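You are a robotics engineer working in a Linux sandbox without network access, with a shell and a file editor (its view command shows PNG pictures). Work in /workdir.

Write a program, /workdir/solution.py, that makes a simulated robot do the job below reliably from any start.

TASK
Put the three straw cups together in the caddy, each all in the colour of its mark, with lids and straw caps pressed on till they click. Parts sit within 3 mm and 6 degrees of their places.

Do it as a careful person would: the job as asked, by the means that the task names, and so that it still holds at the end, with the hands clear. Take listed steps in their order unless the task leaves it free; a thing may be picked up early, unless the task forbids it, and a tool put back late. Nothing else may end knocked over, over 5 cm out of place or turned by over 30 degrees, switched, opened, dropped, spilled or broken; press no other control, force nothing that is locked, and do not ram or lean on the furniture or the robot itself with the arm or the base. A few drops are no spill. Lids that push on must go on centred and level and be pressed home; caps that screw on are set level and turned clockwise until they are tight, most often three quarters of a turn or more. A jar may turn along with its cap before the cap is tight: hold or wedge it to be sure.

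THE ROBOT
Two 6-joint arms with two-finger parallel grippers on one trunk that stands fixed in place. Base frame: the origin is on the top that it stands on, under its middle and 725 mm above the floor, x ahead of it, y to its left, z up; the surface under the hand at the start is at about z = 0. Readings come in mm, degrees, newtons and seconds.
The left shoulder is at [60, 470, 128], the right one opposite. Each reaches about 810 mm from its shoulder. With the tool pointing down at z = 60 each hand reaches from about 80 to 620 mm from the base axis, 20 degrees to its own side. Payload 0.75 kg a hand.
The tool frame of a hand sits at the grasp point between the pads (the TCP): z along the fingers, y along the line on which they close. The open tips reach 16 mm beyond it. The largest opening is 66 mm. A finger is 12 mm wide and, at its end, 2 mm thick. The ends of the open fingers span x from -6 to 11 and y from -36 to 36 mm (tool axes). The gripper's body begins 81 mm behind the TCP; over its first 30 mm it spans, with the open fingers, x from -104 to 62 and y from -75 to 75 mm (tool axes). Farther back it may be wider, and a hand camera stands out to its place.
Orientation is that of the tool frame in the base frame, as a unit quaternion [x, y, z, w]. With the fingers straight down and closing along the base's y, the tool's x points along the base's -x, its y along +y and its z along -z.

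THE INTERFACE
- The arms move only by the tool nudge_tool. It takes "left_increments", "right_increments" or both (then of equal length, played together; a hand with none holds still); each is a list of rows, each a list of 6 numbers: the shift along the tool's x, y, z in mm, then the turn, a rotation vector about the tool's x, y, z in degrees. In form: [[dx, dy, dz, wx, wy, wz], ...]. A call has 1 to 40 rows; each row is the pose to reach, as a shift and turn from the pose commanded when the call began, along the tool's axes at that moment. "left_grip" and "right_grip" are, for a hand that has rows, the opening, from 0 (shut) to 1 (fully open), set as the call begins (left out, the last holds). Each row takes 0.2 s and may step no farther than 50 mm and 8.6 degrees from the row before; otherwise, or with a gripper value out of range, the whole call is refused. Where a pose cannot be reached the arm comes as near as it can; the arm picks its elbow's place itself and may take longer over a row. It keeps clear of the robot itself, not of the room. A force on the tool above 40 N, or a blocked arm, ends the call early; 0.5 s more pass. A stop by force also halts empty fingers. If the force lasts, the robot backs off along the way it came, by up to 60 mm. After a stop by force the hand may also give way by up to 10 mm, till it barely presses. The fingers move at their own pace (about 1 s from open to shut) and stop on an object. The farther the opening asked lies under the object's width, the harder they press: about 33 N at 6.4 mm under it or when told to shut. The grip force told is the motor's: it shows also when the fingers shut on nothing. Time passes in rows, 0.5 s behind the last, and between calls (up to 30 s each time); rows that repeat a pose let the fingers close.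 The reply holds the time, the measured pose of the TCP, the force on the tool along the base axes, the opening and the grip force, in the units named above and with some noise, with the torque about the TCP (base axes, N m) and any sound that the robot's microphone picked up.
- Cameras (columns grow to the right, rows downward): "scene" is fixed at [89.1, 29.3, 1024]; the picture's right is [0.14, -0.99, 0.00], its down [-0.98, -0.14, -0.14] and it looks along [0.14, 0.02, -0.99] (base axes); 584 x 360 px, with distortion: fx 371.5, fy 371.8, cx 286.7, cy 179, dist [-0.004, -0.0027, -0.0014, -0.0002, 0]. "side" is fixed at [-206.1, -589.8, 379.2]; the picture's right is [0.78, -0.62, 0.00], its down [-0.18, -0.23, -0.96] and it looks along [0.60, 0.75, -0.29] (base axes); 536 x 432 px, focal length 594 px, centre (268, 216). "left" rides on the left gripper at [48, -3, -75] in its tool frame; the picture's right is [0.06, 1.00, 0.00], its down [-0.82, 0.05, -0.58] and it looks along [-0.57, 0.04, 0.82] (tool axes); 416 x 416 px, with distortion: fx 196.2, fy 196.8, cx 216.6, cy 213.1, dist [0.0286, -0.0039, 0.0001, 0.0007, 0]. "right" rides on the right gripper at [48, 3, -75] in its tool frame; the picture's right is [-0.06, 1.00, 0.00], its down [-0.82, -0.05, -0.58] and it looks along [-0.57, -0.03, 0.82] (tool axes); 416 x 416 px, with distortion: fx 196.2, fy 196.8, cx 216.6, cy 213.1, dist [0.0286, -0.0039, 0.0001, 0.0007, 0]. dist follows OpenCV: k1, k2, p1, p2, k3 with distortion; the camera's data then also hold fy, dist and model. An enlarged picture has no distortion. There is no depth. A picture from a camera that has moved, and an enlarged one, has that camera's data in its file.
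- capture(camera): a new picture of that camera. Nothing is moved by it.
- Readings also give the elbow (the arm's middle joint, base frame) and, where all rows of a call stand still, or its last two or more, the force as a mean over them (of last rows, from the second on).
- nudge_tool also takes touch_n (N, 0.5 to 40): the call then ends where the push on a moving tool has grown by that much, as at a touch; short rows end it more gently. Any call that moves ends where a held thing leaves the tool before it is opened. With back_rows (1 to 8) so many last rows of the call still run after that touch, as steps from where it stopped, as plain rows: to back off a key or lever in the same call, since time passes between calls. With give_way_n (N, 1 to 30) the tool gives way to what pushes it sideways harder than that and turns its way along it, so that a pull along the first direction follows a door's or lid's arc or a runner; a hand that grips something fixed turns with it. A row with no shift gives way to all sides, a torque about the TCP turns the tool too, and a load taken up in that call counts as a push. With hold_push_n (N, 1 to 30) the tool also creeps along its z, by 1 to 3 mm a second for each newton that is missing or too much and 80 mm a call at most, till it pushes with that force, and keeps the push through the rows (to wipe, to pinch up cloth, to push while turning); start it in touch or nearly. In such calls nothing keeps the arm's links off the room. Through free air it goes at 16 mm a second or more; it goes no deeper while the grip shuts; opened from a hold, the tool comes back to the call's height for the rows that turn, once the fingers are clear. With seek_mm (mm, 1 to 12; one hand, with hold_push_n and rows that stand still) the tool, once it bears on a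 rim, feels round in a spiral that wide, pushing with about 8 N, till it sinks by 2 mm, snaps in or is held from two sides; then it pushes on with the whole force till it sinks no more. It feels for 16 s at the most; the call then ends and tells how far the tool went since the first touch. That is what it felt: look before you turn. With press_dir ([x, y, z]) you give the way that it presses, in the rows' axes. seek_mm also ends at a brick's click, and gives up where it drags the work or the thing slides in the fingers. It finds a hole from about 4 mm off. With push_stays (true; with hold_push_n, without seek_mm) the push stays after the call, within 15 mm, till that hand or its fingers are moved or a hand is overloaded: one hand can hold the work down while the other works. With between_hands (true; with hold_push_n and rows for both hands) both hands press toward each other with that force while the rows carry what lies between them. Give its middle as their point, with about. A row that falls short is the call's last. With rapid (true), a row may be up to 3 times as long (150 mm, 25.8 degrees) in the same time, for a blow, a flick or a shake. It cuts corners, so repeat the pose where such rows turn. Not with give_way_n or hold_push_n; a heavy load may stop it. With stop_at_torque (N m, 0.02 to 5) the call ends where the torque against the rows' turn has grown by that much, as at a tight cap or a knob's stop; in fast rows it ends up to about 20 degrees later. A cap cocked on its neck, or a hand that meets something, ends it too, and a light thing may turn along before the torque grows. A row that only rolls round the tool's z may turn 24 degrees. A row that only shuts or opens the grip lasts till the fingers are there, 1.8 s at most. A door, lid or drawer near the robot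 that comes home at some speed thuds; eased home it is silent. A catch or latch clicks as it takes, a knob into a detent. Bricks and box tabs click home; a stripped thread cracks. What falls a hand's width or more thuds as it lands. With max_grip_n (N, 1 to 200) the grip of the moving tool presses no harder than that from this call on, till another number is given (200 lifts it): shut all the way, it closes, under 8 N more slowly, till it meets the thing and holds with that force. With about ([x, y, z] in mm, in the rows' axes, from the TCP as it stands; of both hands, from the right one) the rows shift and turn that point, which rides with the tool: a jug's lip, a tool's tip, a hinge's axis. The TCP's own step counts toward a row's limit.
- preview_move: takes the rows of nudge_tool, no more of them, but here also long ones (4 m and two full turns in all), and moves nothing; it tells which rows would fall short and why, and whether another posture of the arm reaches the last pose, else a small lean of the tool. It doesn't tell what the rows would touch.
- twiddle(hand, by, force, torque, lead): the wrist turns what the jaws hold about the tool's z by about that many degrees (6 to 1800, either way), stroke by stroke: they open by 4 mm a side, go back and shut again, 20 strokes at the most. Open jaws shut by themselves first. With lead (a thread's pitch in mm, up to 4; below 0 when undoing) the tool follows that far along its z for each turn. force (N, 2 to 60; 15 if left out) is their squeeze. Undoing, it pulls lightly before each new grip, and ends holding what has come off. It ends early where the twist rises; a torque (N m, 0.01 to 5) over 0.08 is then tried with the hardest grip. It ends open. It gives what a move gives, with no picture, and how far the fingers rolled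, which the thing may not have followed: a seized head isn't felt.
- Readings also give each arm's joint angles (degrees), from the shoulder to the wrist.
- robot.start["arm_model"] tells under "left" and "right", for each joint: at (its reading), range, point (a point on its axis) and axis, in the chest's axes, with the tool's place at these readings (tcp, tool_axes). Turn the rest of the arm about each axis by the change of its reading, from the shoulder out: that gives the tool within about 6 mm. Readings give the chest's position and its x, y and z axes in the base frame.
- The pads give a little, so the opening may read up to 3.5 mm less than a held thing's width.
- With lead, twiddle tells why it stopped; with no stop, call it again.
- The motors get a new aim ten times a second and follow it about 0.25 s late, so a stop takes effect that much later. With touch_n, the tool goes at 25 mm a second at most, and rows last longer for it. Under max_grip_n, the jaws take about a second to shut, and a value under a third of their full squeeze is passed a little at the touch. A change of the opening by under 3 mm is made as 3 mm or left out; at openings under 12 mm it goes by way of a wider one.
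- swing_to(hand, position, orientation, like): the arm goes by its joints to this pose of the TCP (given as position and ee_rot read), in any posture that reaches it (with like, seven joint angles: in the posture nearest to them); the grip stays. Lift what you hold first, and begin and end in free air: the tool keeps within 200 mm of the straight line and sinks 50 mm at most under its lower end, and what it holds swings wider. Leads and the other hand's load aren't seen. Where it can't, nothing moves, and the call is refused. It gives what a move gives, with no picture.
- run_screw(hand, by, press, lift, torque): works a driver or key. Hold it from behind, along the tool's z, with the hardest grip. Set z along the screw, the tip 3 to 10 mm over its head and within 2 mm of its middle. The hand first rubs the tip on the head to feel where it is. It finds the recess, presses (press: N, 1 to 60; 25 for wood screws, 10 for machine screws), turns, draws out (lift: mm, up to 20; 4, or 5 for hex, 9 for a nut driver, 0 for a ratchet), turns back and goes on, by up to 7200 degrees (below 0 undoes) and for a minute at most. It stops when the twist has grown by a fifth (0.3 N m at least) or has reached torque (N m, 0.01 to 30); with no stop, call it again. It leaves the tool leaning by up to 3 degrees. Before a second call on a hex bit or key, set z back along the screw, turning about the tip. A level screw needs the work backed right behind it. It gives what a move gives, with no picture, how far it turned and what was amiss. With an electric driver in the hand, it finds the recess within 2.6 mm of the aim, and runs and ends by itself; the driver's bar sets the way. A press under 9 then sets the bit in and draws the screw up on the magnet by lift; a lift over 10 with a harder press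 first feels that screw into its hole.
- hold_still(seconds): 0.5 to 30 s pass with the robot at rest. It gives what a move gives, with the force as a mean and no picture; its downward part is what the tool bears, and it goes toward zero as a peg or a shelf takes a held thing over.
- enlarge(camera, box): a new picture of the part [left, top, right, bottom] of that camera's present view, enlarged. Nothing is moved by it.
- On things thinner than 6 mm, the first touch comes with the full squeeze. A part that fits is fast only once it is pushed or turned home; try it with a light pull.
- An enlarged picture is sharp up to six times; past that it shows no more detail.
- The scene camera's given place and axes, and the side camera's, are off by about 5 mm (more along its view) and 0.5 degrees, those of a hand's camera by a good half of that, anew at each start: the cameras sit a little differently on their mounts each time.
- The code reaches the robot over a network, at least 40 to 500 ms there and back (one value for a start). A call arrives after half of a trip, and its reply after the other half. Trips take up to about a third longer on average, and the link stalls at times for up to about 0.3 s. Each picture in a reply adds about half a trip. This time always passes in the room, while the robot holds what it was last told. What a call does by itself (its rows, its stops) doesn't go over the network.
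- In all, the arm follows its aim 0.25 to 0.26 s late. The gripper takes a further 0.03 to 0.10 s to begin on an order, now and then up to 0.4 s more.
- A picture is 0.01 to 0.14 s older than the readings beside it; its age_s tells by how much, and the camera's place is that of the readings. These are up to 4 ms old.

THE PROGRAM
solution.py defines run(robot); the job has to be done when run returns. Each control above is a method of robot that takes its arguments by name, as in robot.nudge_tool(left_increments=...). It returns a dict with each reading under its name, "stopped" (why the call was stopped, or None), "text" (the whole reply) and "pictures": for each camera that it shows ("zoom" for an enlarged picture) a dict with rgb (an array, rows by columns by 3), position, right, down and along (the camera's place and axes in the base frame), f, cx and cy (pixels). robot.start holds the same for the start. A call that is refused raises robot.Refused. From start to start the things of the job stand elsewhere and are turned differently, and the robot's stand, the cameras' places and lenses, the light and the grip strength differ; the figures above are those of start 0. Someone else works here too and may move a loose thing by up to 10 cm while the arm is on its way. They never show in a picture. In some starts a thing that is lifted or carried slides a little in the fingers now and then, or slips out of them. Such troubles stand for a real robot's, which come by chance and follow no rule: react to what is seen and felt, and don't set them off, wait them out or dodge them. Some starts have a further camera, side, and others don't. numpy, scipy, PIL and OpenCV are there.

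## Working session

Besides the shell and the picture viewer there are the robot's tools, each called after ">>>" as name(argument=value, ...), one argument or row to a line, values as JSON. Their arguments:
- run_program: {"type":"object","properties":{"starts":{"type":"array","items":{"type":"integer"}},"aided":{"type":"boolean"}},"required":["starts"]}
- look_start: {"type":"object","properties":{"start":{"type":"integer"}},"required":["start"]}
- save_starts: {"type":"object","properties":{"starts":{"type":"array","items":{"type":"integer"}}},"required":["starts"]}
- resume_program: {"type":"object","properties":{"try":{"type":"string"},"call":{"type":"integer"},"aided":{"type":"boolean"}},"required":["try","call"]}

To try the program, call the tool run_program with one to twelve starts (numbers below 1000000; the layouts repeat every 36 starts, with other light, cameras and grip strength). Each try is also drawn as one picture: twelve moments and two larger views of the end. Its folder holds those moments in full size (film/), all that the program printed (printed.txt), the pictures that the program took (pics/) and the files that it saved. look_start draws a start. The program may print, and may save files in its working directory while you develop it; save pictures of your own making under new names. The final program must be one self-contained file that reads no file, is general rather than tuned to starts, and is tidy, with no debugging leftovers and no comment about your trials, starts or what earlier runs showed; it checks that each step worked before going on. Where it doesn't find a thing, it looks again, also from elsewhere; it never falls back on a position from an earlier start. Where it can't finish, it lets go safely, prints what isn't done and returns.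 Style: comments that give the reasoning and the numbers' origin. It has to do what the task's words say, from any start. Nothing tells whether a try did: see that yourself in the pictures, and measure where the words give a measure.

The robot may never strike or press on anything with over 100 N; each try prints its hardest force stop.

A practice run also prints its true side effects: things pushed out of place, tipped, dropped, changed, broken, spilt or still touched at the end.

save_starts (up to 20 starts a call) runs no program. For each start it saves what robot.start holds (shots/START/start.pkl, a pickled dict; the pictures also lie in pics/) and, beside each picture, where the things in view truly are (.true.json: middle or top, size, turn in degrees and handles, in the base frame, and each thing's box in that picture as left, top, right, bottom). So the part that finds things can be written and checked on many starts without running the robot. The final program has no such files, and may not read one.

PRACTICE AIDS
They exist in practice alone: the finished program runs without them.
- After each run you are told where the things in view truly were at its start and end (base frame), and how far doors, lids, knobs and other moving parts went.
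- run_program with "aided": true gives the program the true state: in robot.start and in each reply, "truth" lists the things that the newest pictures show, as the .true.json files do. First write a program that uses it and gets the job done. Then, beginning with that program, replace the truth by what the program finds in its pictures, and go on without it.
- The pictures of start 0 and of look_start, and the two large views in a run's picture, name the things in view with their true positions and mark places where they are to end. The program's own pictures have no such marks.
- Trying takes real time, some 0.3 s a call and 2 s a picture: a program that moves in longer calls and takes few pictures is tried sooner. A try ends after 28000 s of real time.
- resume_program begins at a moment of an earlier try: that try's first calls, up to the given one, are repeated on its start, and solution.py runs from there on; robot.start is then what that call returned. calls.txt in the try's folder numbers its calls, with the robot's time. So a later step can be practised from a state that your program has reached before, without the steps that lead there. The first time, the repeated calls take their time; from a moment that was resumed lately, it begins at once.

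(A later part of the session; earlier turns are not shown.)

```bash
cd /workdir && cat src/f_world.py
```

```text
# ---------------------------------------------------------------- what stands where

def information(shift, turn, R=np.eye(3)):
    """Inverse covariance of a step from spreads in mm and degrees along the axes R."""
    A = np.kron(np.eye(2), R)
    return A @ np.diag(1 / np.r_[shift, np.array(turn) * DEG] ** 2) @ A.T


# What is left of a camera's error in one picture once all is calibrated.
VIEW_NOISE = {"scene": information([0.1] * 3, [0.01] * 3), "left": information([0.4] * 3, [0.1] * 3)}
VIEW_NOISE["right"] = VIEW_NOISE["left"]
# The other cameras may be a little off against the working hand's, which sets the frame.
OTHER_VIEW = {"scene": information([1.2] * 3, [0.03] * 3), "left": information([1.5] * 3, [0.3] * 3)}
OTHER_VIEW["right"] = OTHER_VIEW["left"]
YAWS = np.arange(0, 360, 45) * DEG
SCENE_DOUBT = np.r_[[7.0] * 3, [0.6 * DEG] * 3]     # its given pose is off by about 5 mm and 0.5 degrees


class Thing:
    """A shape at a pose. Its place is believed near `expected`, as firmly as `belief` says."""

    def __init__(self, kind, colour, shape, T):
        self.kind, self.colour, self.shape = kind, colour, shape
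        self.name = f"{colour} {kind}" if colour else kind
        self.done = self.clicked = self.handled = False
        self.seen = self.match = 0.0        # samples of its outline that lie on an edge, and their share
        self.upturned = kind != "straw" and T[2, 2] < -0.5
        self.fallen = kind in ("beaker", "straw") and not self.upturned and T[2, 2] < 0.9
        self.style = ("upturned " if self.upturned else "fallen " if self.fallen else "") + kind    # how it is gripped
        self.rest_at(T)

    def expect(self, T, belief):
        self.T, self.expected, self.belief = T, T, belief

    def rest_at(self, T, rise=0.1, lean=0.05):
        """On a support mainly place and heading are open; a straw leans a little in its hole."""
        lean = max(lean, 1.5) if self.kind == "straw" and T[2, 2] > 0.9 else lean
        turn = lean if self.kind in SHAPES and T[2, 2] > 0.9 else 25
        self.expect(T, information([15, 15, rise], [lean, lean, turn]))
        if self.in_holder:
            self.expected = moved(T, np.r_[0, 0, STRAW_IN_HOLDER - T[2, 3], turn_between(T[:3, 2], UP)])

    def turned(self, yaw):
        """Its pose if it were turned on the table about its middle."""
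        return pose(self.middle, rot(UP * yaw)) @ pose(-self.middle) @ self.T

    @property
    def middle(self):
        return apply(self.T, self.shape.middle)

    @property
    def corners(self):
        return apply(self.T, self.shape.corners)

    @property
    def in_holder(self):
        return self.kind == "straw" and self.T[2, 2] > 0.95 and abs(self.T[2, 3] - STRAW_IN_HOLDER) < 2.5


def resting(shape, spot, tilt, yaw):
    """Pose of a round part that touches the table under its middle at spot, its top tilted toward yaw."""
    T = along((0, 0, 0), UP * np.cos(tilt) + heading(yaw) * np.sin(tilt))
    return shifted(T, (spot - apply(T, shape.middle)) * [1, 1, 0] - UP * apply(T, shape.corners)[:, 2].min())


class Station:
    """The robot, its cameras and the things found so far."""

    def __init__(self, robot):
        self.robot = robot
        self.arms = {side: Arm(self, side) for side in SIDES}
        self.scene_error = np.zeros(6)
        self.things, self.lost, self.holes = {}, {}, {}
        self.fixtures = [(MAST, pose())] + [(PLINTH, pose(a.shoulder * [1, 1, 0])) for a in self.arms.values()]
        self.floor = 0.0        # the hands stay above this
        self.clicks = 0
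        self.lenses = {name: View(robot.start["pictures"][name], name) for name in ("scene",) + SIDES}
        self.mounts = {side: inv(arm.chain.forward(arm.q)) @ self.lenses[side].given
                       for side, arm in self.arms.items()}

    def call(self, name, **arguments):
        reply = getattr(self.robot, name)(**arguments)
        if "left_position" in reply:
            for arm in self.arms.values():
                arm.read(reply)
        self.clicks += any(text.startswith("heard") and ("snap" in text or "click" in text)
                           for text in reply["text"].splitlines())
        return reply

    def other(self, arm):
        return self.arms["left" if arm.side == "right" else "right"]

    # ---- pictures

    def camera(self, view):
        """Calibrated pose of a view's camera, and its change with all 42 calibration values."""
        A = np.zeros((6, 42))
        if view.camera == "scene":
            A[:, :6] = np.eye(6)
            return moved(view.given, self.scene_error), A
        first = 6 + 18 * SIDES.index(view.camera)
        T, A[:, first:first + 18] = self.arms[view.camera].camera(view)
        return T, A

    def lens(self, camera, q=None):
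        """The camera's whole view as it would be now, or at q, without taking a picture."""
        view = self.lenses[camera]
        if camera != "scene":
            view.q = self.arms[camera].q if q is None else q
            view.given = self.arms[camera].chain.forward(view.q) @ self.mounts[camera]
        view.T = self.camera(view)[0]
        view.arms = {side: (arm.q if side != camera else view.q, arm.width) for side, arm in self.arms.items()}
        return view

    def look(self, camera, points=None, border=12.0):
        """A new picture: the whole view, or enlarged (six times at most) to the points and border mm around."""
        lens = self.lens(camera)
        if points is None:
            picture = self.call("capture", camera=camera)["pictures"][camera]
        else:
            depth = np.maximum(lens.depth(points), 30)
            uv, pad = lens.project(points), (border * lens.f[0] / depth)[:, None]
            low, high = np.maximum((uv - pad).min(0), 0), np.minimum((uv + pad).max(0), lens.size)
            half = np.minimum(lens.size * max(((high - low) / lens.size).max(), 1 / 6), lens.size) / 2
            middle = np.clip((low + high) / 2, half, lens.size - half)
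            corners = [int(round(v)) for v in np.r_[middle - half, middle + half]]
            picture = self.call("enlarge", camera=camera, box=corners)["pictures"]["zoom"]
        view = View(picture, camera, None if points is None else lens.wood)
        if points is None:
            lens.wood = view.wood
        view.q = self.arms[camera].q if camera != "scene" else None
        view.noise = VIEW_NOISE[camera]
        self.reset([view])
        view.arms = {side: (arm.q, arm.width) for side, arm in self.arms.items()}
        return view

    def in_the_way(self, view, without=None):
        """Shape, pose and colour of all that is known to show in a view."""
        found = [(t.shape, t.T, t.colour) for t in self.things.values() if t.name != without]
        found += [(patch, T, colour) for shape, T, _ in found if isinstance(shape, Caddy)
                  for colour, patch in shape.patches.items()]
        found += [(shape, T, None) for shape, T in self.fixtures]
        for side, (q, width) in view.arms.items():
            bodies = self.arms[side].bodies(q, width - 1.5)
            found += [(shape, T, None) for shape, T in (bodies[:2] if side == view.camera else bodies)]
        return found

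    def blockers(self, view, thing):
        """What may hide part of a thing in a view."""
        found = self.in_the_way(view, thing.name)
        if thing.in_holder and "holder" not in self.things:
            found.append((HOLDER, pose(thing.T[:3, 3] * [1, 1, 0]), None))

        def cone(shape, T):
            ray = apply(T, shape.middle) - view.T[:3, 3]
            sine = shape.radius / np.linalg.norm(ray)
            return unit(ray), np.arcsin(sine) if sine < 1 else np.pi

        ray, angle = cone(thing.shape, thing.T)
        cones = [cone(shape, T) for shape, T, _ in found]
        return [b for b, (r, a) in zip(found, cones) if np.arccos(np.clip(r @ ray, -1, 1)) < a + angle]

    def edges(self, view, thing, mm):
        """A thing's edges in a view, looked for within mm of where they should be; None out of view."""
        depth = view.depth(thing.middle)
        if depth < 20 or not view.inside(view.project(thing.middle), -thing.shape.radius * view.f[0] / depth):
            return None
        reach = float(np.clip(mm * view.f[0] / depth, 2, 70)) if mm else 0
        edges = Edges(view, thing.shape, thing.T, thing.colour, reach, self.blockers(view, thing))
        edges.reach, edges.thing = reach, thing
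        edges.tolerance = 0.8 + 0.35 * view.f[0] / depth        # blur in pixels, and the shapes' own error in mm
        return edges

    def filled(self, thing, views):
        """The share of a part's body that shows its colour, or None where it is hidden."""
        values = []
        for view in views:
            X = apply(thing.T, thing.shape.core)
            seen = view.inside(view.project(X), 2) & (view.depth(X) > 20)
            for shape, T, _ in self.blockers(view, thing) if seen.any() else ():
                eye = apply(inv(T), view.T[:3, 3])
                seen &= shape.hit(eye, apply(inv(T), X) - eye, 1.5) > 0.995
            values += list(view.sample(view.map(thing.colour), view.project(X)[None])[0, seen] > 0.5)
        return np.mean(values) if len(values) > 3 else None

    def shows(self, thing, views):
        """After a fit: is it there? A good outline is enough, as a glossy face can mirror its colour away."""
        filled = None if thing.kind == "caddy" else self.filled(thing, views)
        return thing.match > 0.55 or (thing.match > 0.35 and (filled is None or filled > 0.4))

    # ---- fitting

    def fit(self, things, views, reaches=(4, 2, 1), calibrate=False, noise=None):
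        """Least squares over the things' poses, each picture's own error and, if asked, the calibration.

        Edges are looked for within each of the reaches (mm) in turn. The 42 calibration values are six
        for the scene camera and 18 for each arm.
        """
        n = 42 + 6 * (len(things) + len(views))
        slots = {id(x): slice(42 + 6 * k, 48 + 6 * k) for k, x in enumerate(list(things) + list(views))}
        doubt = np.r_[SCENE_DOUBT, ARM_DOUBT, ARM_DOUBT]
        for mm in reaches:
            sightings = [e for e in (self.edges(v, t, mm) for v in views for t in things) if e]
            for _ in range(3):
                H, pull = np.zeros((n, n)), np.zeros(n)
                H[:42, :42] = np.diag(1 / doubt ** 2)
                if calibrate:
                    pull[:42] = -np.hstack([self.scene_error] + [self.arms[s].errors for s in SIDES]) / doubt ** 2
                for thing in things:
                    s = slots[id(thing)]
                    H[s, s], pull[s] = thing.belief, thing.belief @ gap(thing.T, thing.expected)
                chains = {}
                for view in views:
                    s = slots[id(view)]
                    H[s, s] = view.noise if noise is None else noise
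                    pull[s] = -H[s, s] @ view.offset
                    chains[id(view)] = np.zeros((6, n))
                    chains[id(view)][:, s] = np.eye(6)
                    if calibrate:
                        chains[id(view)][:, :42] = self.camera(view)[1]
                for e in sightings:
                    h, g = e.normal_form(e.view.T, e.thing.T, max(e.reach / 2, 1.0))
                    A = -carried_to(e.view.T, e.thing.T) @ chains[id(e.view)]
                    A[:, slots[id(e.thing)]] += np.eye(6)
                    H += A.T @ h @ A
                    pull += A.T @ g
                step = np.linalg.solve(H, pull)
                self.scene_error += step[:6]
                for k, side in enumerate(SIDES):
                    self.arms[side].errors += step[6 + 18 * k:24 + 18 * k]
                for thing in things:
                    thing.T = moved(thing.T, step[slots[id(thing)]])
                for view in views:
                    view.offset = view.offset + step[slots[id(view)]]
                    view.T = moved(self.camera(view)[0], view.offset)
        counts = np.zeros((len(things), 2))
        for e in sightings:
            counts[things.index(e.thing)] += e.support(e.view.T, e.thing.T, e.tolerance), e.expected
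        for thing, (seen, expected) in zip(things, counts):
            thing.seen, thing.match = seen, seen / (expected + 4)

    def reset(self, views):
        """Takes back what a fit has put down to the pictures' own errors."""
        for view in views:
            view.offset, view.T = np.zeros(6), self.camera(view)[0]

    def fit_alone(self, thing, views, reaches):
        """Fits one thing with the cameras taken as they are."""
        for mm in reaches:
            sightings = [e for e in (self.edges(v, thing, mm) for v in views) if e]
            for _ in range(3):
                H, pull = thing.belief.copy(), thing.belief @ gap(thing.T, thing.expected)
                for e in sightings:
                    h, g = e.normal_form(e.view.T, thing.T, max(e.reach / 2, 1.0))
                    H, pull = H + h, pull + g
                thing.T = moved(thing.T, np.linalg.solve(H, pull))
        thing.seen = sum(e.support(e.view.T, thing.T, e.tolerance) for e in sightings)
        thing.match = thing.seen / (sum(e.expected for e in sightings) + 8)
        return thing

    # ---- finding

    @staticmethod
    def blobs(view, names):
        """The pixels of each patch in the named maps."""
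        for name in names:
            _, labels, stats, _ = cv2.connectedComponentsWithStats((view.map(name) > 0.5).astype(np.uint8))
            for k, (x, y, w, h, area) in enumerate(stats):
                if k and area >= 10:
                    rows, columns = np.nonzero(labels[y:y + h, x:x + w] == k)
                    yield np.c_[columns + x, rows + y].astype(float)

    def find_caddy(self, view):
        """Three marks (750 mm2 each) of different colours in a row at the wells' pitch, on a white block."""
        marks = []
        for colour in COLOURS:
            spots = [(view.on_level(b.mean(0), CADDY_TOP), len(b)) for b in self.blobs(view, tones(colour))]
            marks.append([p for p, area in spots if on_table(p)
                          and 200 < area * (view.depth(p) / view.f[0]) ** 2 < 2500])
        best = None
        for order in ((0, 1, 2), (1, 0, 2), (0, 2, 1)):
            for a, b, c in itertools.product(*(marks[k] for k in order)):
                if abs(np.linalg.norm(c - a) - 2 * WELL_PITCH) > 25 or np.linalg.norm(a + c - 2 * b) > 25:
                    continue
                for way in (1, -1):
                    R = rot(UP * np.arctan2(*(way * (c - a))[1::-1]))
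                    caddy = Thing("caddy", None, Caddy([COLOURS[k] for k in order[::way]]),
                                  pose((a + b + c) / 3 - R @ [0, MARK_Y, CADDY_TOP], R))
                    caddy.expect(caddy.T, information([15, 15, 12], [1, 1, 10]))
                    self.fit_alone(caddy, [view], (10, 6, 3))
                    if caddy.match > 0.5 and (best is None or caddy.match > best.match):
                        best = caddy
        return best

    def guesses(self, view, kind, colour):
        """Poses in which a part, as parts are laid out, would explain one of the patches of its colour."""
        if kind == "straw":
            # The holder's wood may be as yellow as a straw, so its free holes are tried as well.
            feet = [t.T[:3, 3] for t in self.things.values() if t.in_holder]
            for a, b in itertools.permutations(feet, 2):
                yield pose(a + unit(b - a) * HOLDER_PITCH * (1 if np.linalg.norm(b - a) > 75 else -1))
        # The areas (mm2) that a part can show, from half hidden to joined with a neighbour.
        least, most = {"beaker": (1000, 9000), "lid": (700, 5000), "cap": (90, 800), "straw": (50, 2200)}[kind]
        for blob in self.blobs(view, tones(colour)):
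            p = view.on_level(blob.mean(0), {"beaker": 44, "lid": 10, "cap": 8.5, "straw": 90}[kind])
            if not on_table(p) or not least < len(blob) * (view.depth(p) / view.f[0]) ** 2 < most:
                continue
            if kind == "straw":
                # Of an upright thing, the top shows farthest from the point below the camera.
                tops = view.on_level(blob, STRAW_IN_HOLDER + STRAW.length - 6)
                far = np.linalg.norm((tops - view.T[:3, 3])[:, :2], axis=1)
                yield pose(np.r_[tops[far > far.max() - 11].mean(0)[:2], STRAW_IN_HOLDER])
            elif kind == "cap":
                yield from (resting(CAP, p, LYING[kind], yaw) for yaw in YAWS)
            else:
                yield pose(p * [1, 1, 0])

    def find(self, kind, colour, views):
        """The best account of a part in these views, or None. Pictures on the leaflets fail
        because their outlines do not fit the part from more than one side."""
        tried, best = [], None
        for view in views:
            for T in self.guesses(view, kind, colour):
                if any(np.linalg.norm(T[:3, 3] - t[:3, 3]) < 5 and T[:3, 2] @ t[:3, 2] > 0.97 for t in tried):
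                    continue
                part = Thing(kind, colour, SHAPES[kind], T)
                if self.overlaps(part) or (self.filled(part, [view]) or 0) < 0.25:
                    continue
                self.fit_alone(part, [view], (6, 3, 1.5))
                if part.match < 0.4 or (self.filled(part, [view]) or 0) < 0.6 or self.overlaps(part):
                    continue
                tried += [T, part.T]
                self.fit_alone(part, views, (2.5, 1.2))
                if part.match > 0.45 and (best is None or part.match > best.match):
                    best = part
        return best

    def turn_round(self, cap, views):
        """From afar a lying cap's two ends look alike: takes it end for end if that fits better."""
        ways = [self.fit_alone(Thing("cap", cap.colour, CAP, cap.turned(yaw)), views, (3, 1.5, 1))
                for yaw in (0, np.pi)]
        DBG('    ends', cap.name, ways[0].match, ways[1].match)
        if abs(cap.T[2, 2]) < 0.3 and ways[1].match > ways[0].match:
            cap.rest_at(ways[1].T)
            return True
        return False

    def overlaps(self, part):
        """Would it lie inside something else? Nor may a beaker enclose a lid: from above they are alike."""
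        others = [(t.shape, t.T) for t in self.things.values() if t.name != part.name]
        pairs = [(shape, T, part) for shape, T in others + [f for f in self.fixtures if f[0] is LEAFLET]]
        pairs += [(BEAKER, part.T, t) for t in self.things.values() if (part.kind, t.kind) == ("beaker", "lid")]
        return any(shape.distance(apply(inv(T), inner.middle)) < -3 for shape, T, inner in pairs)

    def in_sight(self, view, X, margin=0):
        """For each point: is it in the picture with nothing known in front of it?"""
        seen = view.inside(view.project(X)) & (view.depth(X) > 50)
        for shape, T, _ in self.in_the_way(view):
            eye = apply(inv(T), view.T[:3, 3])
            seen &= shape.hit(eye, apply(inv(T), X) - eye, margin) > 0.999
        return seen

    def find_leaflets(self, views):
        """Leaning sheets: paper all over their face, and bare wood before and beside their foot."""
        masks = []
        for view in views:
            grid = np.stack(np.meshgrid(*(np.arange(0, n, 4) + 1.5 for n in view.size)), -1)
            free = self.in_sight(view, view.on_level(grid.reshape(-1, 2), 0)).reshape(grid.shape[:2])
            free = cv2.resize(cv2.erode(free.astype(np.uint8), np.ones((3, 3))), tuple(view.size)).astype(np.float32)
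            masks.append((cv2.blur(1 - view.map("wood"), (3, 3)) * free, free))

        def scores(places, band):
            across, low = np.linspace(band - 210, 210 - band, 13), np.linspace(0.02, 0.25, 5)
            face = [[134 * u, y, 265 * u] for u in (band / 300, band / 150, 0.3, 0.55) for y in across]
            front = [[-band, y, 0] for y in across]
            beside = [[134 * u, s * (210 + band), 265 * u] for u in low for s in (-1, 1)]
            c, s, means = np.cos(places[:, 2:]), np.sin(places[:, 2:]), []
            for X in map(np.array, (face, front, beside)):
                X = np.stack([places[:, :1] + c * X[:, 0] - s * X[:, 1], places[:, 1:2] + s * X[:, 0] + c * X[:, 1],
                              0 * c + X[:, 2]], -1)
                total, count = np.zeros(X.shape[:2]), np.zeros(X.shape[:2])
                for view, (paper, free) in zip(views, masks):
                    uv = view.project(X)
                    shown = view.inside(uv) & (view.depth(X) > 50)
                    total, count = total + view.sample(paper, uv) * shown, count + view.sample(free, uv) * shown
                # What cannot be seen counts as neither.
                means.append(((total + 0.05) / (count + 0.1)).mean(1))
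            return means[0] - (means[1] + means[2]) / 2

        # Leaflets are propped up behind the work and face the robot.
        grid = box(np.arange(420, 620, 14), np.arange(-750, 400, 20), np.array([-8, 0, 8]) * DEG)
        values, found = scores(grid, 18), []
        while values.max() > 0.3 and len(found) < 2:
            fine = grid[np.argmax(values)] + box(range(-15, 16, 3), range(-24, 25, 4), np.arange(-6, 7, 1.5) * DEG)
            x, y, yaw = fine[np.argmax(scores(fine, 5))]
            found.append((LEAFLET, pose([x, y, 0], rot(UP * yaw))))
            values[np.abs(grid[:, 1] - y) < 400] = 0
        return found

    def map_table(self, views):
        """Notes where bare wood was seen, or a part that will be taken away. Large dark patches
        elsewhere, such as a slate with food on it, are returned as low boxes."""
        cells = box(np.arange(0, 600, 5), np.arange(-600, 600, 5), [0]).reshape(120, 240, 3)
        wood, dark = np.zeros((2, 120, 240))
        for view in views:
            uv = view.project(cells)
            seen = self.in_sight(view, cells.reshape(-1, 3), 8).reshape(wood.shape)
            seen &= unit(view.T[:3, 3] - cells)[..., 2] > 0.45
            grey = (view.hsv[..., 1] < 0.28) & (view.hsv[..., 2] < 0.6)
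            wood += seen * view.sample(view.map("wood") + view.map("yellow") - view.map("deep yellow"), uv)
            dark += seen * view.sample(grey.astype(np.float32), uv)
        parts = cKDTree(np.vstack([t.corners[:, :2] for t in self.things.values() if t.colour]))
        self.unknown = cKDTree(cells[(wood <= dark) & (parts.query(cells[..., :2])[0] > 27)][:, :2])
        patches = cv2.morphologyEx(((dark > 0.5) & (wood < 0.5)).astype(np.uint8), cv2.MORPH_OPEN, np.ones((2, 2)))
        patches = cv2.morphologyEx(patches, cv2.MORPH_CLOSE, np.ones((9, 9)))       # across the food
        count, labels, stats, _ = cv2.connectedComponentsWithStats(patches)
        found = []
        for k in range(1, count):
            if stats[k, 4] * 25 > 4000:
                corners = cv2.boxPoints(cv2.minAreaRect(cells[labels == k][:, :2].astype(np.float32)))
                found.append((Solid([[(x, y, z) for x, y in corners for z in (0, CLUTTER)]]), pose()))
        return found

    def align(self, view, things, span):
        """First guess for an uncalibrated hand: the turn about the fingertips, within span degrees,
        that lays the known things on their colours."""
        marks = {colour: [] for colour in COLOURS + ("white",)}
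        for t in things:
            if t.kind == "caddy":
                for x, colour in zip((-WELL_PITCH, 0, WELL_PITCH), t.shape.marks):
                    marks[colour].append(apply(t.T, ring(7, CADDY_TOP, 12, (x, MARK_Y))))
                marks["white"].append(apply(t.T, box((-118, -41, 41, 118), (-42, -20, 5, 25, 42), (CADDY_TOP,))))
            elif t.kind == "lid":
                marks[t.colour].append(apply(t.T, ring(21, 12, 8)))
            elif t.kind == "beaker":
                marks[t.colour].append(apply(t.T, np.vstack([ring(18, 20, 4), ring(20, 75, 4)])))
        turns = box(*[np.linspace(-span, span, 11) * DEG] * 3)
        R, tip = Rotation.from_rotvec(turns).as_matrix(), self.arms[view.camera].pose_at(view.q)[:3, 3]
        score = -np.sum(turns ** 2, axis=1) / (span * DEG) ** 2
        for colour, points in marks.items():
            uv = view.project(np.einsum("ni,kij->knj", np.vstack(points) - tip, R) + tip)
            score += (view.sample(cv2.GaussianBlur(view.map(colour), (0, 0), 2), uv) * view.inside(uv)).sum(1)
        best = R[np.argmax(score)]
        turned = pose(tip - best @ tip, best) @ view.T
        view.offset, view.T = gap(self.camera(view)[0], turned), turned


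def on_table(p):
    """Within the arms' common reach on the table."""
    return -100 < p[0] < 680 and abs(p[1]) < 580
```

```bash
cd /workdir && cat src/h_trace.py src/k_job.py; cat dev/t50.py
```

```text
# ---------------------------------------------------------------- parts that got away

class Tracer(Survey):
    """Finds a part wherever and however it has come to rest."""

    def explained(self, view, colour, X, leaflets=False):
        """For each point: does a known thing of that colour lie on the same line of sight?"""
        known = np.zeros(len(X), bool)
        for shape, T, other in self.in_the_way(view):
            if other == colour or (leaflets and shape is LEAFLET):
                eye = apply(inv(T), view.T[:3, 3])
                known |= np.isfinite(shape.hit(eye, apply(inv(T), X) - eye, 3))
        return known

    def clues(self, views, kind, colour):
        """Places of patches of the colour that nothing accounts for, the likeliest by size and place first."""
        area, found = {"beaker": 4500, "lid": 2700, "straw": 1100, "cap": 300}[kind], []      # mm2 of its outline
        last = self.lost.get(f"{colour} {kind}")
        for view in views:
            for blob in self.blobs(view, tones(colour)[:1]):
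                X = view.on_level(blob[::3], 15)
                X = X[~self.explained(view, colour, X, leaflets=True)]
                share = len(X) and 3 * len(X) * (view.depth(X.mean(0)) / view.f[0]) ** 2 / area
                if share > 0.12 and on_table(X.mean(0)):
                    away = np.linalg.norm((X.mean(0) - last.middle)[:2]) if last else 0
                    found.append((abs(np.log(share)) + away / 200, X.mean(0)))
        return [place for _, place in sorted(found, key=lambda clue: clue[0])]

    def haunts(self, kind, colour):
        """A part that got away may lie on or beside its own cup, where its colour does not stand out."""
        beaker, last = self.things.get(f"{colour} beaker"), self.lost.get(f"{colour} {kind}")
        return [beaker.T[:3, 3] * [1, 1, 0] + 70 * UP] if beaker and last and last.handled else []

    def close_views(self, target):
        """A place in enlarged pictures: from two sides that differ and show much of it, and from above."""
        around, near = target + box((-75, 75), (-75, 75), (-15, 60)), target + ring(20, 0, 8)
        views, sights = [], [unit(target - self.lens("scene").T[:3, 3])]
        options = [(arm, q, distance) for arm in self.arms.values() for q, distance in
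                   self.side_views(Room(self, arm, other_arm=False), target, (30, 45), (300, 400))]

        def worth(option):
            arm, q, distance = option
            lens = self.lens(arm.side, q)
            apart = np.linalg.norm(np.cross(sights, unit(target - lens.T[:3, 3])), axis=1).min()
            return self.in_sight(lens, near).mean() + apart - distance / 1000 - bool(arm.held)

        for _ in range(min(5, len(options))):
            arm, q, _ = options.pop(int(np.argmax([worth(option) for option in options])))
            with contextlib.suppress(Trouble):
                self.park(self.other(arm))
                self.travel(arm, q)
                views.append(self.look(arm.side, around, 0))
                sights.append(unit(target - views[-1].T[:3, 3]))
            if len(views) == 2:
                break
        for arm in self.arms.values():
            self.park(arm)
        views.append(self.look("scene", around, 0))
        for view in views:
            view.noise = OTHER_VIEW[view.camera]
        return views

    def lumps(self, colour, tone, views, target):
        """The two largest clouds of points near the target that no picture shows in another colour."""
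        grid = box(range(-90, 91, 3), range(-90, 91, 3), range(2, 150, 3)).reshape(61, -1, 3) + target * [1, 1, 0]
        votes = []
        for view in views:
            uv, slack = view.project(grid), 1 + 2 * int(2 * view.f[0] / view.depth(target))     # 2 mm each way
            votes.append((view.sample(cv2.dilate(view.map(tone), np.ones((slack, slack))), uv) > 0.5) & view.inside(uv))
        kept = np.sum(votes, axis=0) >= 2
        X, possible, new = grid[kept], True, False
        for view, vote in zip(views, votes):
            seen = self.in_sight(view, X)
            possible = possible & (vote[kept] | ~seen)
            new = new | (vote[kept] & seen & ~self.explained(view, colour, X))
        kept[kept] = possible & new
        labels = ndimage.label(kept.reshape(61, 61, -1), np.ones((3, 3, 3)))[0].reshape(kept.shape)
        sizes = np.bincount(labels[kept], minlength=1)
        return [grid[labels == k] for k in np.argsort(-sizes)[:2] if sizes[k] > 20]

    @staticmethod
    def bore_shade(lid, view):
        """How much darker than its face a lid is where the bore should open toward the camera.
        The outline alone hardly tells which way up it lies."""
        mouth, face = (19, 11) if apply(inv(lid.T), view.T[:3, 3])[2] > 9 else (8, 7)
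        X = apply(lid.T, np.vstack([ring(1.5, mouth, 6), ring(16, face, 12)]))
        light = view.sample(view.hsv[..., 2], view.project(X)[None])[0]
        return 1 - light[:6].mean() / (np.median(light[6:]) + 1e-3)

    def inspect(self, kind, colour, target):
        """Tries the part every likely way up in close pictures of a place; the best account or None."""
        views, shape, best = self.close_views(target), SHAPES[kind], None
        room = Room(self, self.arms["left"], other_arm=False)
        for X in [X for tone in tones(colour) for X in self.lumps(colour, tone, views, target)]:
            middle = X.mean(0)
            axes = list(np.linalg.svd(X - middle, full_matrices=False)[2]) + [UP]
            axes += [heading(yaw) for yaw in YAWS[:4]] if kind == "cap" else []
            poses = [along(middle - s * axis * shape.length / 2, s * axis) for axis in axes for s in (1, -1)]
            if kind == "straw":     # from either end, as the other may be hidden
                poses = [along(middle + axis * foot, axis) for axis in (axes[0], -axes[0])
                         for foot in (((X - middle) @ axis).min() + 2, ((X - middle) @ axis).max() - 2 - shape.length)]
            for T in poses:
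                part = Thing(kind, colour, shape, T)
                part.expect(T, information([10] * 3, [20] * 3))
                self.reset(views)
                self.fit([part], views, (10, 6, 3, 1.5, 1))
                lowest = part.corners[:, 2].min()       # it has to rest on something
                score = part.seen * (1 if lowest > -4 and min(lowest, room.distance(shape, part.T)) < 4 else 0.6)
                if kind == "lid":
                    score *= 1 + 0.5 * np.mean([self.bore_shade(part, view) for view in views])
                DBG('      try', len(X), part.match, score, lowest, part.T[:3, 2], part.middle)
                if part.match > 0.58 and not self.overlaps(part) and (not best or score > best[0]):
                    best = score, part.T, lowest
        if not best:
            return None
        _, T, lowest = best
        if abs(lowest) < 4 and not (kind == "straw" and T[2, 2] > 0.9):
            tilt = np.arccos(np.clip(T[2, 2], -1, 1))
            stable = min((0, np.pi, LYING.get(kind, 0)), key=lambda angle: abs(angle - tilt))
            if abs(tilt - stable) < {"cap": 15, "straw": 1.5}.get(kind, 4) * DEG:       # as well as it can be seen
                tilt = stable
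            T = resting(shape, apply(T, shape.middle), tilt, np.arctan2(T[1, 2], T[0, 2]))
        return Thing(kind, colour, shape, T)

    def trace(self, views):
        """Follows up the clues to the missing parts in these views, then in pictures from other sides."""
        visited = collections.defaultdict(list)

        def follow_up(*views):
            self.search(views)
            for kind, colour in self.missing():
                places, clues = visited[kind, colour], self.clues(views, kind, colour)
                most = min(len(places) + 5, 10)
                for place in clues[:4] + self.haunts(kind, colour) + clues[4:]:
                    if len(places) < most and all(np.linalg.norm(place - other) > 50 for other in places):
                        places.append(place)
                        part = self.inspect(kind, colour, place)
                        DBG('  inspected', colour, kind, place, part and (part.middle, part.T[:3, 2]))
                        if part:
                            self.things[part.name], part.handled = part, True
                            break
            return not self.missing()

        self.floor = SURVEY_FLOOR
        try:
            if not follow_up(*views, self.look("scene")):
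                last = [t.middle * [1, 1, 0] for name, t in self.lost.items() if name not in self.things]
                self.look_around(follow_up, last[:2])
        finally:
            self.floor = 0.0


# ---------------------------------------------------------------- the job

CLEAR_HEIGHT = 175.0    # over the finished cups
TRIES = 8               # for each part
MOST_STEPS = 70         # twelve if nothing goes wrong


class Job(Hands):
    """Beakers, lids, straws and caps in the leaflet's order, with a new look at everything after a trouble."""

    def __init__(self, robot):
        super().__init__(robot)
        self.failures, self.rescues, self.alarms = (collections.Counter() for _ in range(3))
        self.at_hand = None

    def gone(self, thing, views):
        """True only if the pictures speak against its place; what is hidden is taken to be there."""
        filled = self.filled(thing, views) if thing.colour else None
        sightings = [e for e in (self.edges(view, thing, 3) for view in views) if e]
        expected = sum(e.expected for e in sightings)
        seen = sum(e.support(e.view.T, thing.T, e.reach) for e in sightings)
        GONE.append((thing.name, thing.done, filled, round(expected), seen / max(expected, 1)))
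        return (filled is not None and filled < 0.3) or (expected > 30 and seen < 0.25 * expected)

    def at_rest(self):
        return [t for t in self.landmarks() if not self.carrier(t)]

    def glance(self):
        """Someone else works here too, so the whole table is checked before each reach. A thing that
        keeps raising the alarm shows badly from above, and is left to the hands' cameras."""
        views = [self.look("scene")]
        GONE.clear()
        moved_away = [t.name for t in self.at_rest() if self.alarms[t.name] < 3
                      and self.gone(t, views) and self.gone(t, [self.look("scene", t.corners, 25)])]
        DBG('  glance', *[g for g in GONE if (g[2] is not None and g[2] < 0.6) or (g[3] > 20 and g[4] < 0.5)])
        if moved_away:
            self.alarms.update(moved_away)
            self.at_hand = None
            raise Trouble(f"not where it was: {', '.join(moved_away)}")

    def attached(self, part):
        """Clicked on, or a straw well into its lid: lifting it would take the cup along."""
        if part.kind == "straw" and self.ready(part):
            aside, height, _ = self.offset(part)
            return aside < 5 and height < HANDLING["straw"].entry - 20
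        return part.clicked

    def withdraw(self, arm):
        """Takes a hand out from between the things: back along its fingers if empty, then straight up."""
        if arm.held and self.attached(arm.held):
            self.let_go(arm)
        if arm.held:
            arm.grip(0, HANDLING[arm.held.style].force)
            if not self.gripping(arm):
                self.lose(arm.held)
                opening, arm.held = HANDLING[arm.held.style].opening, None
                arm.grip(opening)
        room = Room(self, arm)
        if not arm.held and room.clearance(arm.q, arm.width) < 8:
            with contextlib.suppress(Trouble):
                arm.glide(arm.pose @ pose(-STANDOFF * UP), 8, speed=10)
        self.carry(arm)
        lowest = min(arm.pose[2, 3] - 16, arm.held.corners[:, 2].min() if arm.held else np.inf)
        path, least = [], min(room.clearance(arm.q, arm.width), 12) - 3
        for rise in np.arange(10, CLEAR_HEIGHT - lowest, 10):
            q = arm.solve(shifted(arm.pose, UP * rise), 1)
            if q is None or np.abs(q - ([arm.q] + path)[-1]).max() > 20 * DEG or room.clearance(q, arm.width) < least:
                break
            path.append(q)
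        if path:
            with contextlib.suppress(Trouble):
                arm.follow(path, 20)
        self.carry(arm)

    def follow_caddy(self, views):
        """If the caddy was moved, what stands in it has gone along."""
        caddy = self.things["caddy"]
        before = caddy.T
        if not self.sight(caddy, views, (4, 2), 0.1, 0.05):
            found = [c for c in map(self.find_caddy, views) if c]
            if found:
                T = max(found, key=lambda c: c.seen).T
                caddy.T = pose(T[:3, 3] * [1, 1, 0], rot(UP * np.arctan2(T[1, 0], T[0, 0])))
                if not self.sight(caddy, views, (6, 3, 1.5), 0.1, 0.05):
                    caddy.T = before
        for part in self.things.values():
            if part.done or part.clicked:
                part.T = caddy.T @ inv(before) @ part.T

    def look_in_place(self, part, views):
        """A part that got away over its place may have ended in it; a lid or a cap only if it has clicked."""
        last = part.T
        if self.ready(part) and (part.clicked or part.kind in ("beaker", "straw")):
            self.things[part.name], part.T = part, self.seat(part)
            if self.sight(part, views, (5, 2.5, 1.2), 1.5, 2):
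                part.done = self.seated(part)
            else:
                part.T = last
                del self.things[part.name]

    def capped(self):
        """The caps of the cups that are together."""
        cups = [[self.things.get(f"{colour} {kind}") for kind in SHAPES] for colour in COLOURS]
        return [cup[-1] for cup in cups if all(part and part.done for part in cup)]

    def take_stock(self):
        """Clears the view, checks every thing and looks for those that are not where they were."""
        for arm in self.arms.values():
            self.withdraw(arm)
        for arm in self.arms.values():
            self.park(arm)
        views = self.scene_tiles()
        self.follow_caddy(views)
        for part in self.at_rest():
            if part.done or part.clicked:       # against its own cup it hardly shows an outline
                if self.gone(part, views):
                    self.lose(part)
            elif self.misses[part.name] > 1:    # mistaken from above, so it is to be found in close pictures
                part.handled, self.misses[part.name] = True, 1
                self.lose(part)
            elif part.colour and not self.sight(part, views, (4, 2, 1.2), 0.3, 0.3):
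                self.lose(part)
        for cap in self.capped():
            for part in (self.base(self.base(cap)), cap):
                self.sight(part, views, (5, 2.5, 1.2), 0.1, 0.3)
            DBG('  lean', cap.name, self.lean(cap) / DEG)
        for kind, colour in self.missing():
            if f"{colour} {kind}" in self.lost:
                self.look_in_place(self.lost[f"{colour} {kind}"], views)
        self.trace(views)

    def carry_out(self, part, plan):
        """Brings a part to its seat, or to the stopover of its plan."""
        arm = plan.hold.arm
        DBG('  bring', part.name, arm.side, plan.cost, round(np.arctan2(plan.hold.grasp[0, 2], -plan.hold.grasp[2, 2]) / DEG), plan.stopover is not None and plan.stopover[:3, 3])
        if not arm.held:
            self.glance()
            self.pick(part, plan.hold)
            if plan.stopover is None and not self.direct(part):     # it may sit askew in the fingers
                plan = self.plan(part)
        if plan.stopover is None:
            self.fit_on(arm)
        else:
            self.set_down(arm, plan.stopover)

    def put_aside(self, arm):
        """Frees a hand: sets its part down for a new grasp, or else on any free spot."""
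        part = arm.held
        plan = ((not part.upturned and self.relay(part, self.picks(part), part.kind == "cap"))
                or self.anywhere(part, SET_DOWN_TILTS[part.kind] + (135, 180)))
        if plan and arm.attempts < 5:
            self.set_down(arm, plan.stopover)
        else:
            self.release(arm)

    def release(self, arm):
        """The last way to free a hand: over a free spot it goes as low as there is room, and opens."""
        part, room, descents = arm.held, Room(self, arm, other_arm=False), []
        for poses in itertools.islice(self.stopovers(part, [0]), 4):
            for yaw, pitch in itertools.product(YAWS, (0, 45 * DEG)):
                spot = poses[0][:3, 3] * [1, 1, 0]
                places = (arm.solve(pose(spot + z * UP, tool_axes(yaw, pitch)), 8) for z in range(200, 15, -4))
                path = list(itertools.takewhile(lambda q: q is not None and room.clearance(q, arm.width, True) > 1,
                                                places))
                if path:
                    descents.append((apply(arm.pose_at(path[-1]) @ arm.in_hand, part.shape.corners)[:, 2].min(), path))
        if not descents:
            raise Trouble(f"there is no place to set the {part.name} down")
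        path = min(descents, key=lambda descent: descent[0])[1]
        self.journey(arm, arm.pose_at(path[0]))
        arm.follow(path, 10)
        self.let_go(arm)
        self.lose(part)
        raise Trouble(f"the {part.name} was let go on the table and has to be found again")

    def ready(self, part):
        """Is all in place that goes under this part?"""
        base = self.base(part)
        return part.kind == "beaker" or bool(base and base.done and self.ready(base))

    def next_step(self):
        """The part to see to and its plan (None: put it aside); or None when all that can be is done."""
        for arm in self.arms.values():
            if arm.held:
                part, arm.attempts = arm.held, arm.attempts + 1
                self.at_hand = part
                if arm.attempts > 5:
                    return None
                return part, self.plan(part) if self.ready(part) and arm.attempts < 3 else None
        todo = [t for t in self.things.values()
                if t.colour and not (t.done or t.clicked) and self.failures[t.name] < TRIES]
        for kind in SHAPES:
            parts = [t for t in todo if t.kind == kind and self.ready(t)]
            if not parts:
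                continue
            for cap in todo:
                if cap.kind == "cap" != kind and self.rescues[cap.name, kind] < 2:
                    self.at_hand, plan = cap, self.rescue(cap)
                    self.rescues[cap.name, kind] += 1 if plan else 2
                    if plan:
                        return cap, plan
            # The easiest first: taking it away makes room for the others.
            part, plan = min(((part, self.direct(part)) for part in parts),
                             key=lambda p: (p[1].cost if p[1] else 9) + 3 * self.failures[p[0].name])
            self.at_hand = part
            return part, plan if plan and plan.cost < 3 else self.plan(part)
        return None

    def doubtful(self):
        """A part that has clicked but was not seen to sit well, or a cap that its leaning straw puts
        over 2.2 mm aside (2.3 degrees over the 54 mm from the bore); or None."""
        parts = [t for t in self.things.values() if t.clicked and not t.done and self.ready(t)]
        parts += [cap for cap in self.capped() if np.linalg.norm(self.lean(cap)) > 2.3 * DEG]
        return next((part for part in parts if self.failures[part.name] < TRIES), None)

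    def assemble(self):
        """Step by step, till a last look at everything leaves nothing to do."""
        checked = False
        if self.missing():
            self.take_stock()
        for _ in range(MOST_STEPS):
            self.at_hand = None
            try:
                doubtful = not any(arm.held for arm in self.arms.values()) and self.doubtful()
                step = None if doubtful else self.next_step()
                if checked and not (step or doubtful):
                    return
                checked = not (step or doubtful)
                if doubtful:
                    self.failures[doubtful.name] += 2
                    self.revisit(doubtful)
                elif step is None:
                    self.take_stock()
                elif step[1] is None:
                    self.put_aside(self.carrier(step[0]))
                else:
                    self.carry_out(*step)
                DBG_STEP(self, step)
            except (Trouble, self.robot.Refused) as why:
                print(f"Trouble: {why}")
                DBG('!! TROUBLE', why)
                self.failures[self.at_hand and self.at_hand.name] += 1
                with contextlib.suppress(Trouble, self.robot.Refused):
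                    self.take_stock()
                DBG_STEP(self, None)

    def finish(self):
        """Hands clear, and a word on what is left."""
        for arm in self.arms.values():
            for free in (self.put_aside, self.release):
                with contextlib.suppress(Trouble, self.robot.Refused):
                    if arm.held:
                        free(arm)
            with contextlib.suppress(Trouble, self.robot.Refused):
                self.withdraw(arm)
                self.park(arm)
        left = [f"{colour} {kind}" for kind in SHAPES for colour in COLOURS
                if not getattr(self.things.get(f"{colour} {kind}"), "done", False)]
        print(f"Not done: {', '.join(left)}." if left else "All three cups are together in the caddy.")


def run(robot):
    job = Job(robot)
    try:
        job.survey()
        DBG_SURVEY(job)
        job.assemble()
    except (Trouble, robot.Refused) as why:
        print(f"Trouble: {why}")
    job.finish()
exec(open('/workdir/dev/off.py').read())
def DBG(*a): pass
import multiprocessing as mp, os
def work(run):
    try:
        _,views=load(run)
        cps=sorted(glob.glob(f'/workdir/runs/{run}/cp_*.pkl'),key=lambda f:int(f.split('_')[-1][:-4])); st=cp(cps[0])
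    except Exception as e: return [(run,'skip',repr(e)[:50])]
    tiles=[]
    for k in range(1,14):
        v=views[k]
        if v.camera!='scene': break
        tiles.append(v)
    out=[]; all_=dict(st.things)
    for n,t in all_.items():
        if not t.colour: continue
        st.things=dict(all_); st.lost={}; st.reset(tiles); T=t.T
        ok=st.sight(t,tiles,(4,2,1.2),0.3,0.3); m=t.match; t.T=T; st.reset(tiles)
        st.lose(t); p=st.find(t.kind,t.colour,tiles)
        d=p and np.linalg.norm(p.middle-t.middle); flip=p and p.T[:3,2]@t.T[:3,2]
        if not ok or not p or d>4 or flip<0.9: out.append((run,n,ok,round(m,2),p and round(p.match,2),p and round(d,1),p and round(flip,2)))
    return out
runs=[os.path.basename(r) for r in sorted(glob.glob('/workdir/runs/01[89]_*')+glob.glob('/workdir/runs/02[0234]_*'))]
with mp.Pool(2) as p: out=sum(p.map(work,runs),[])
print(len(runs),'runs'); [print(*o) for o in out]
```

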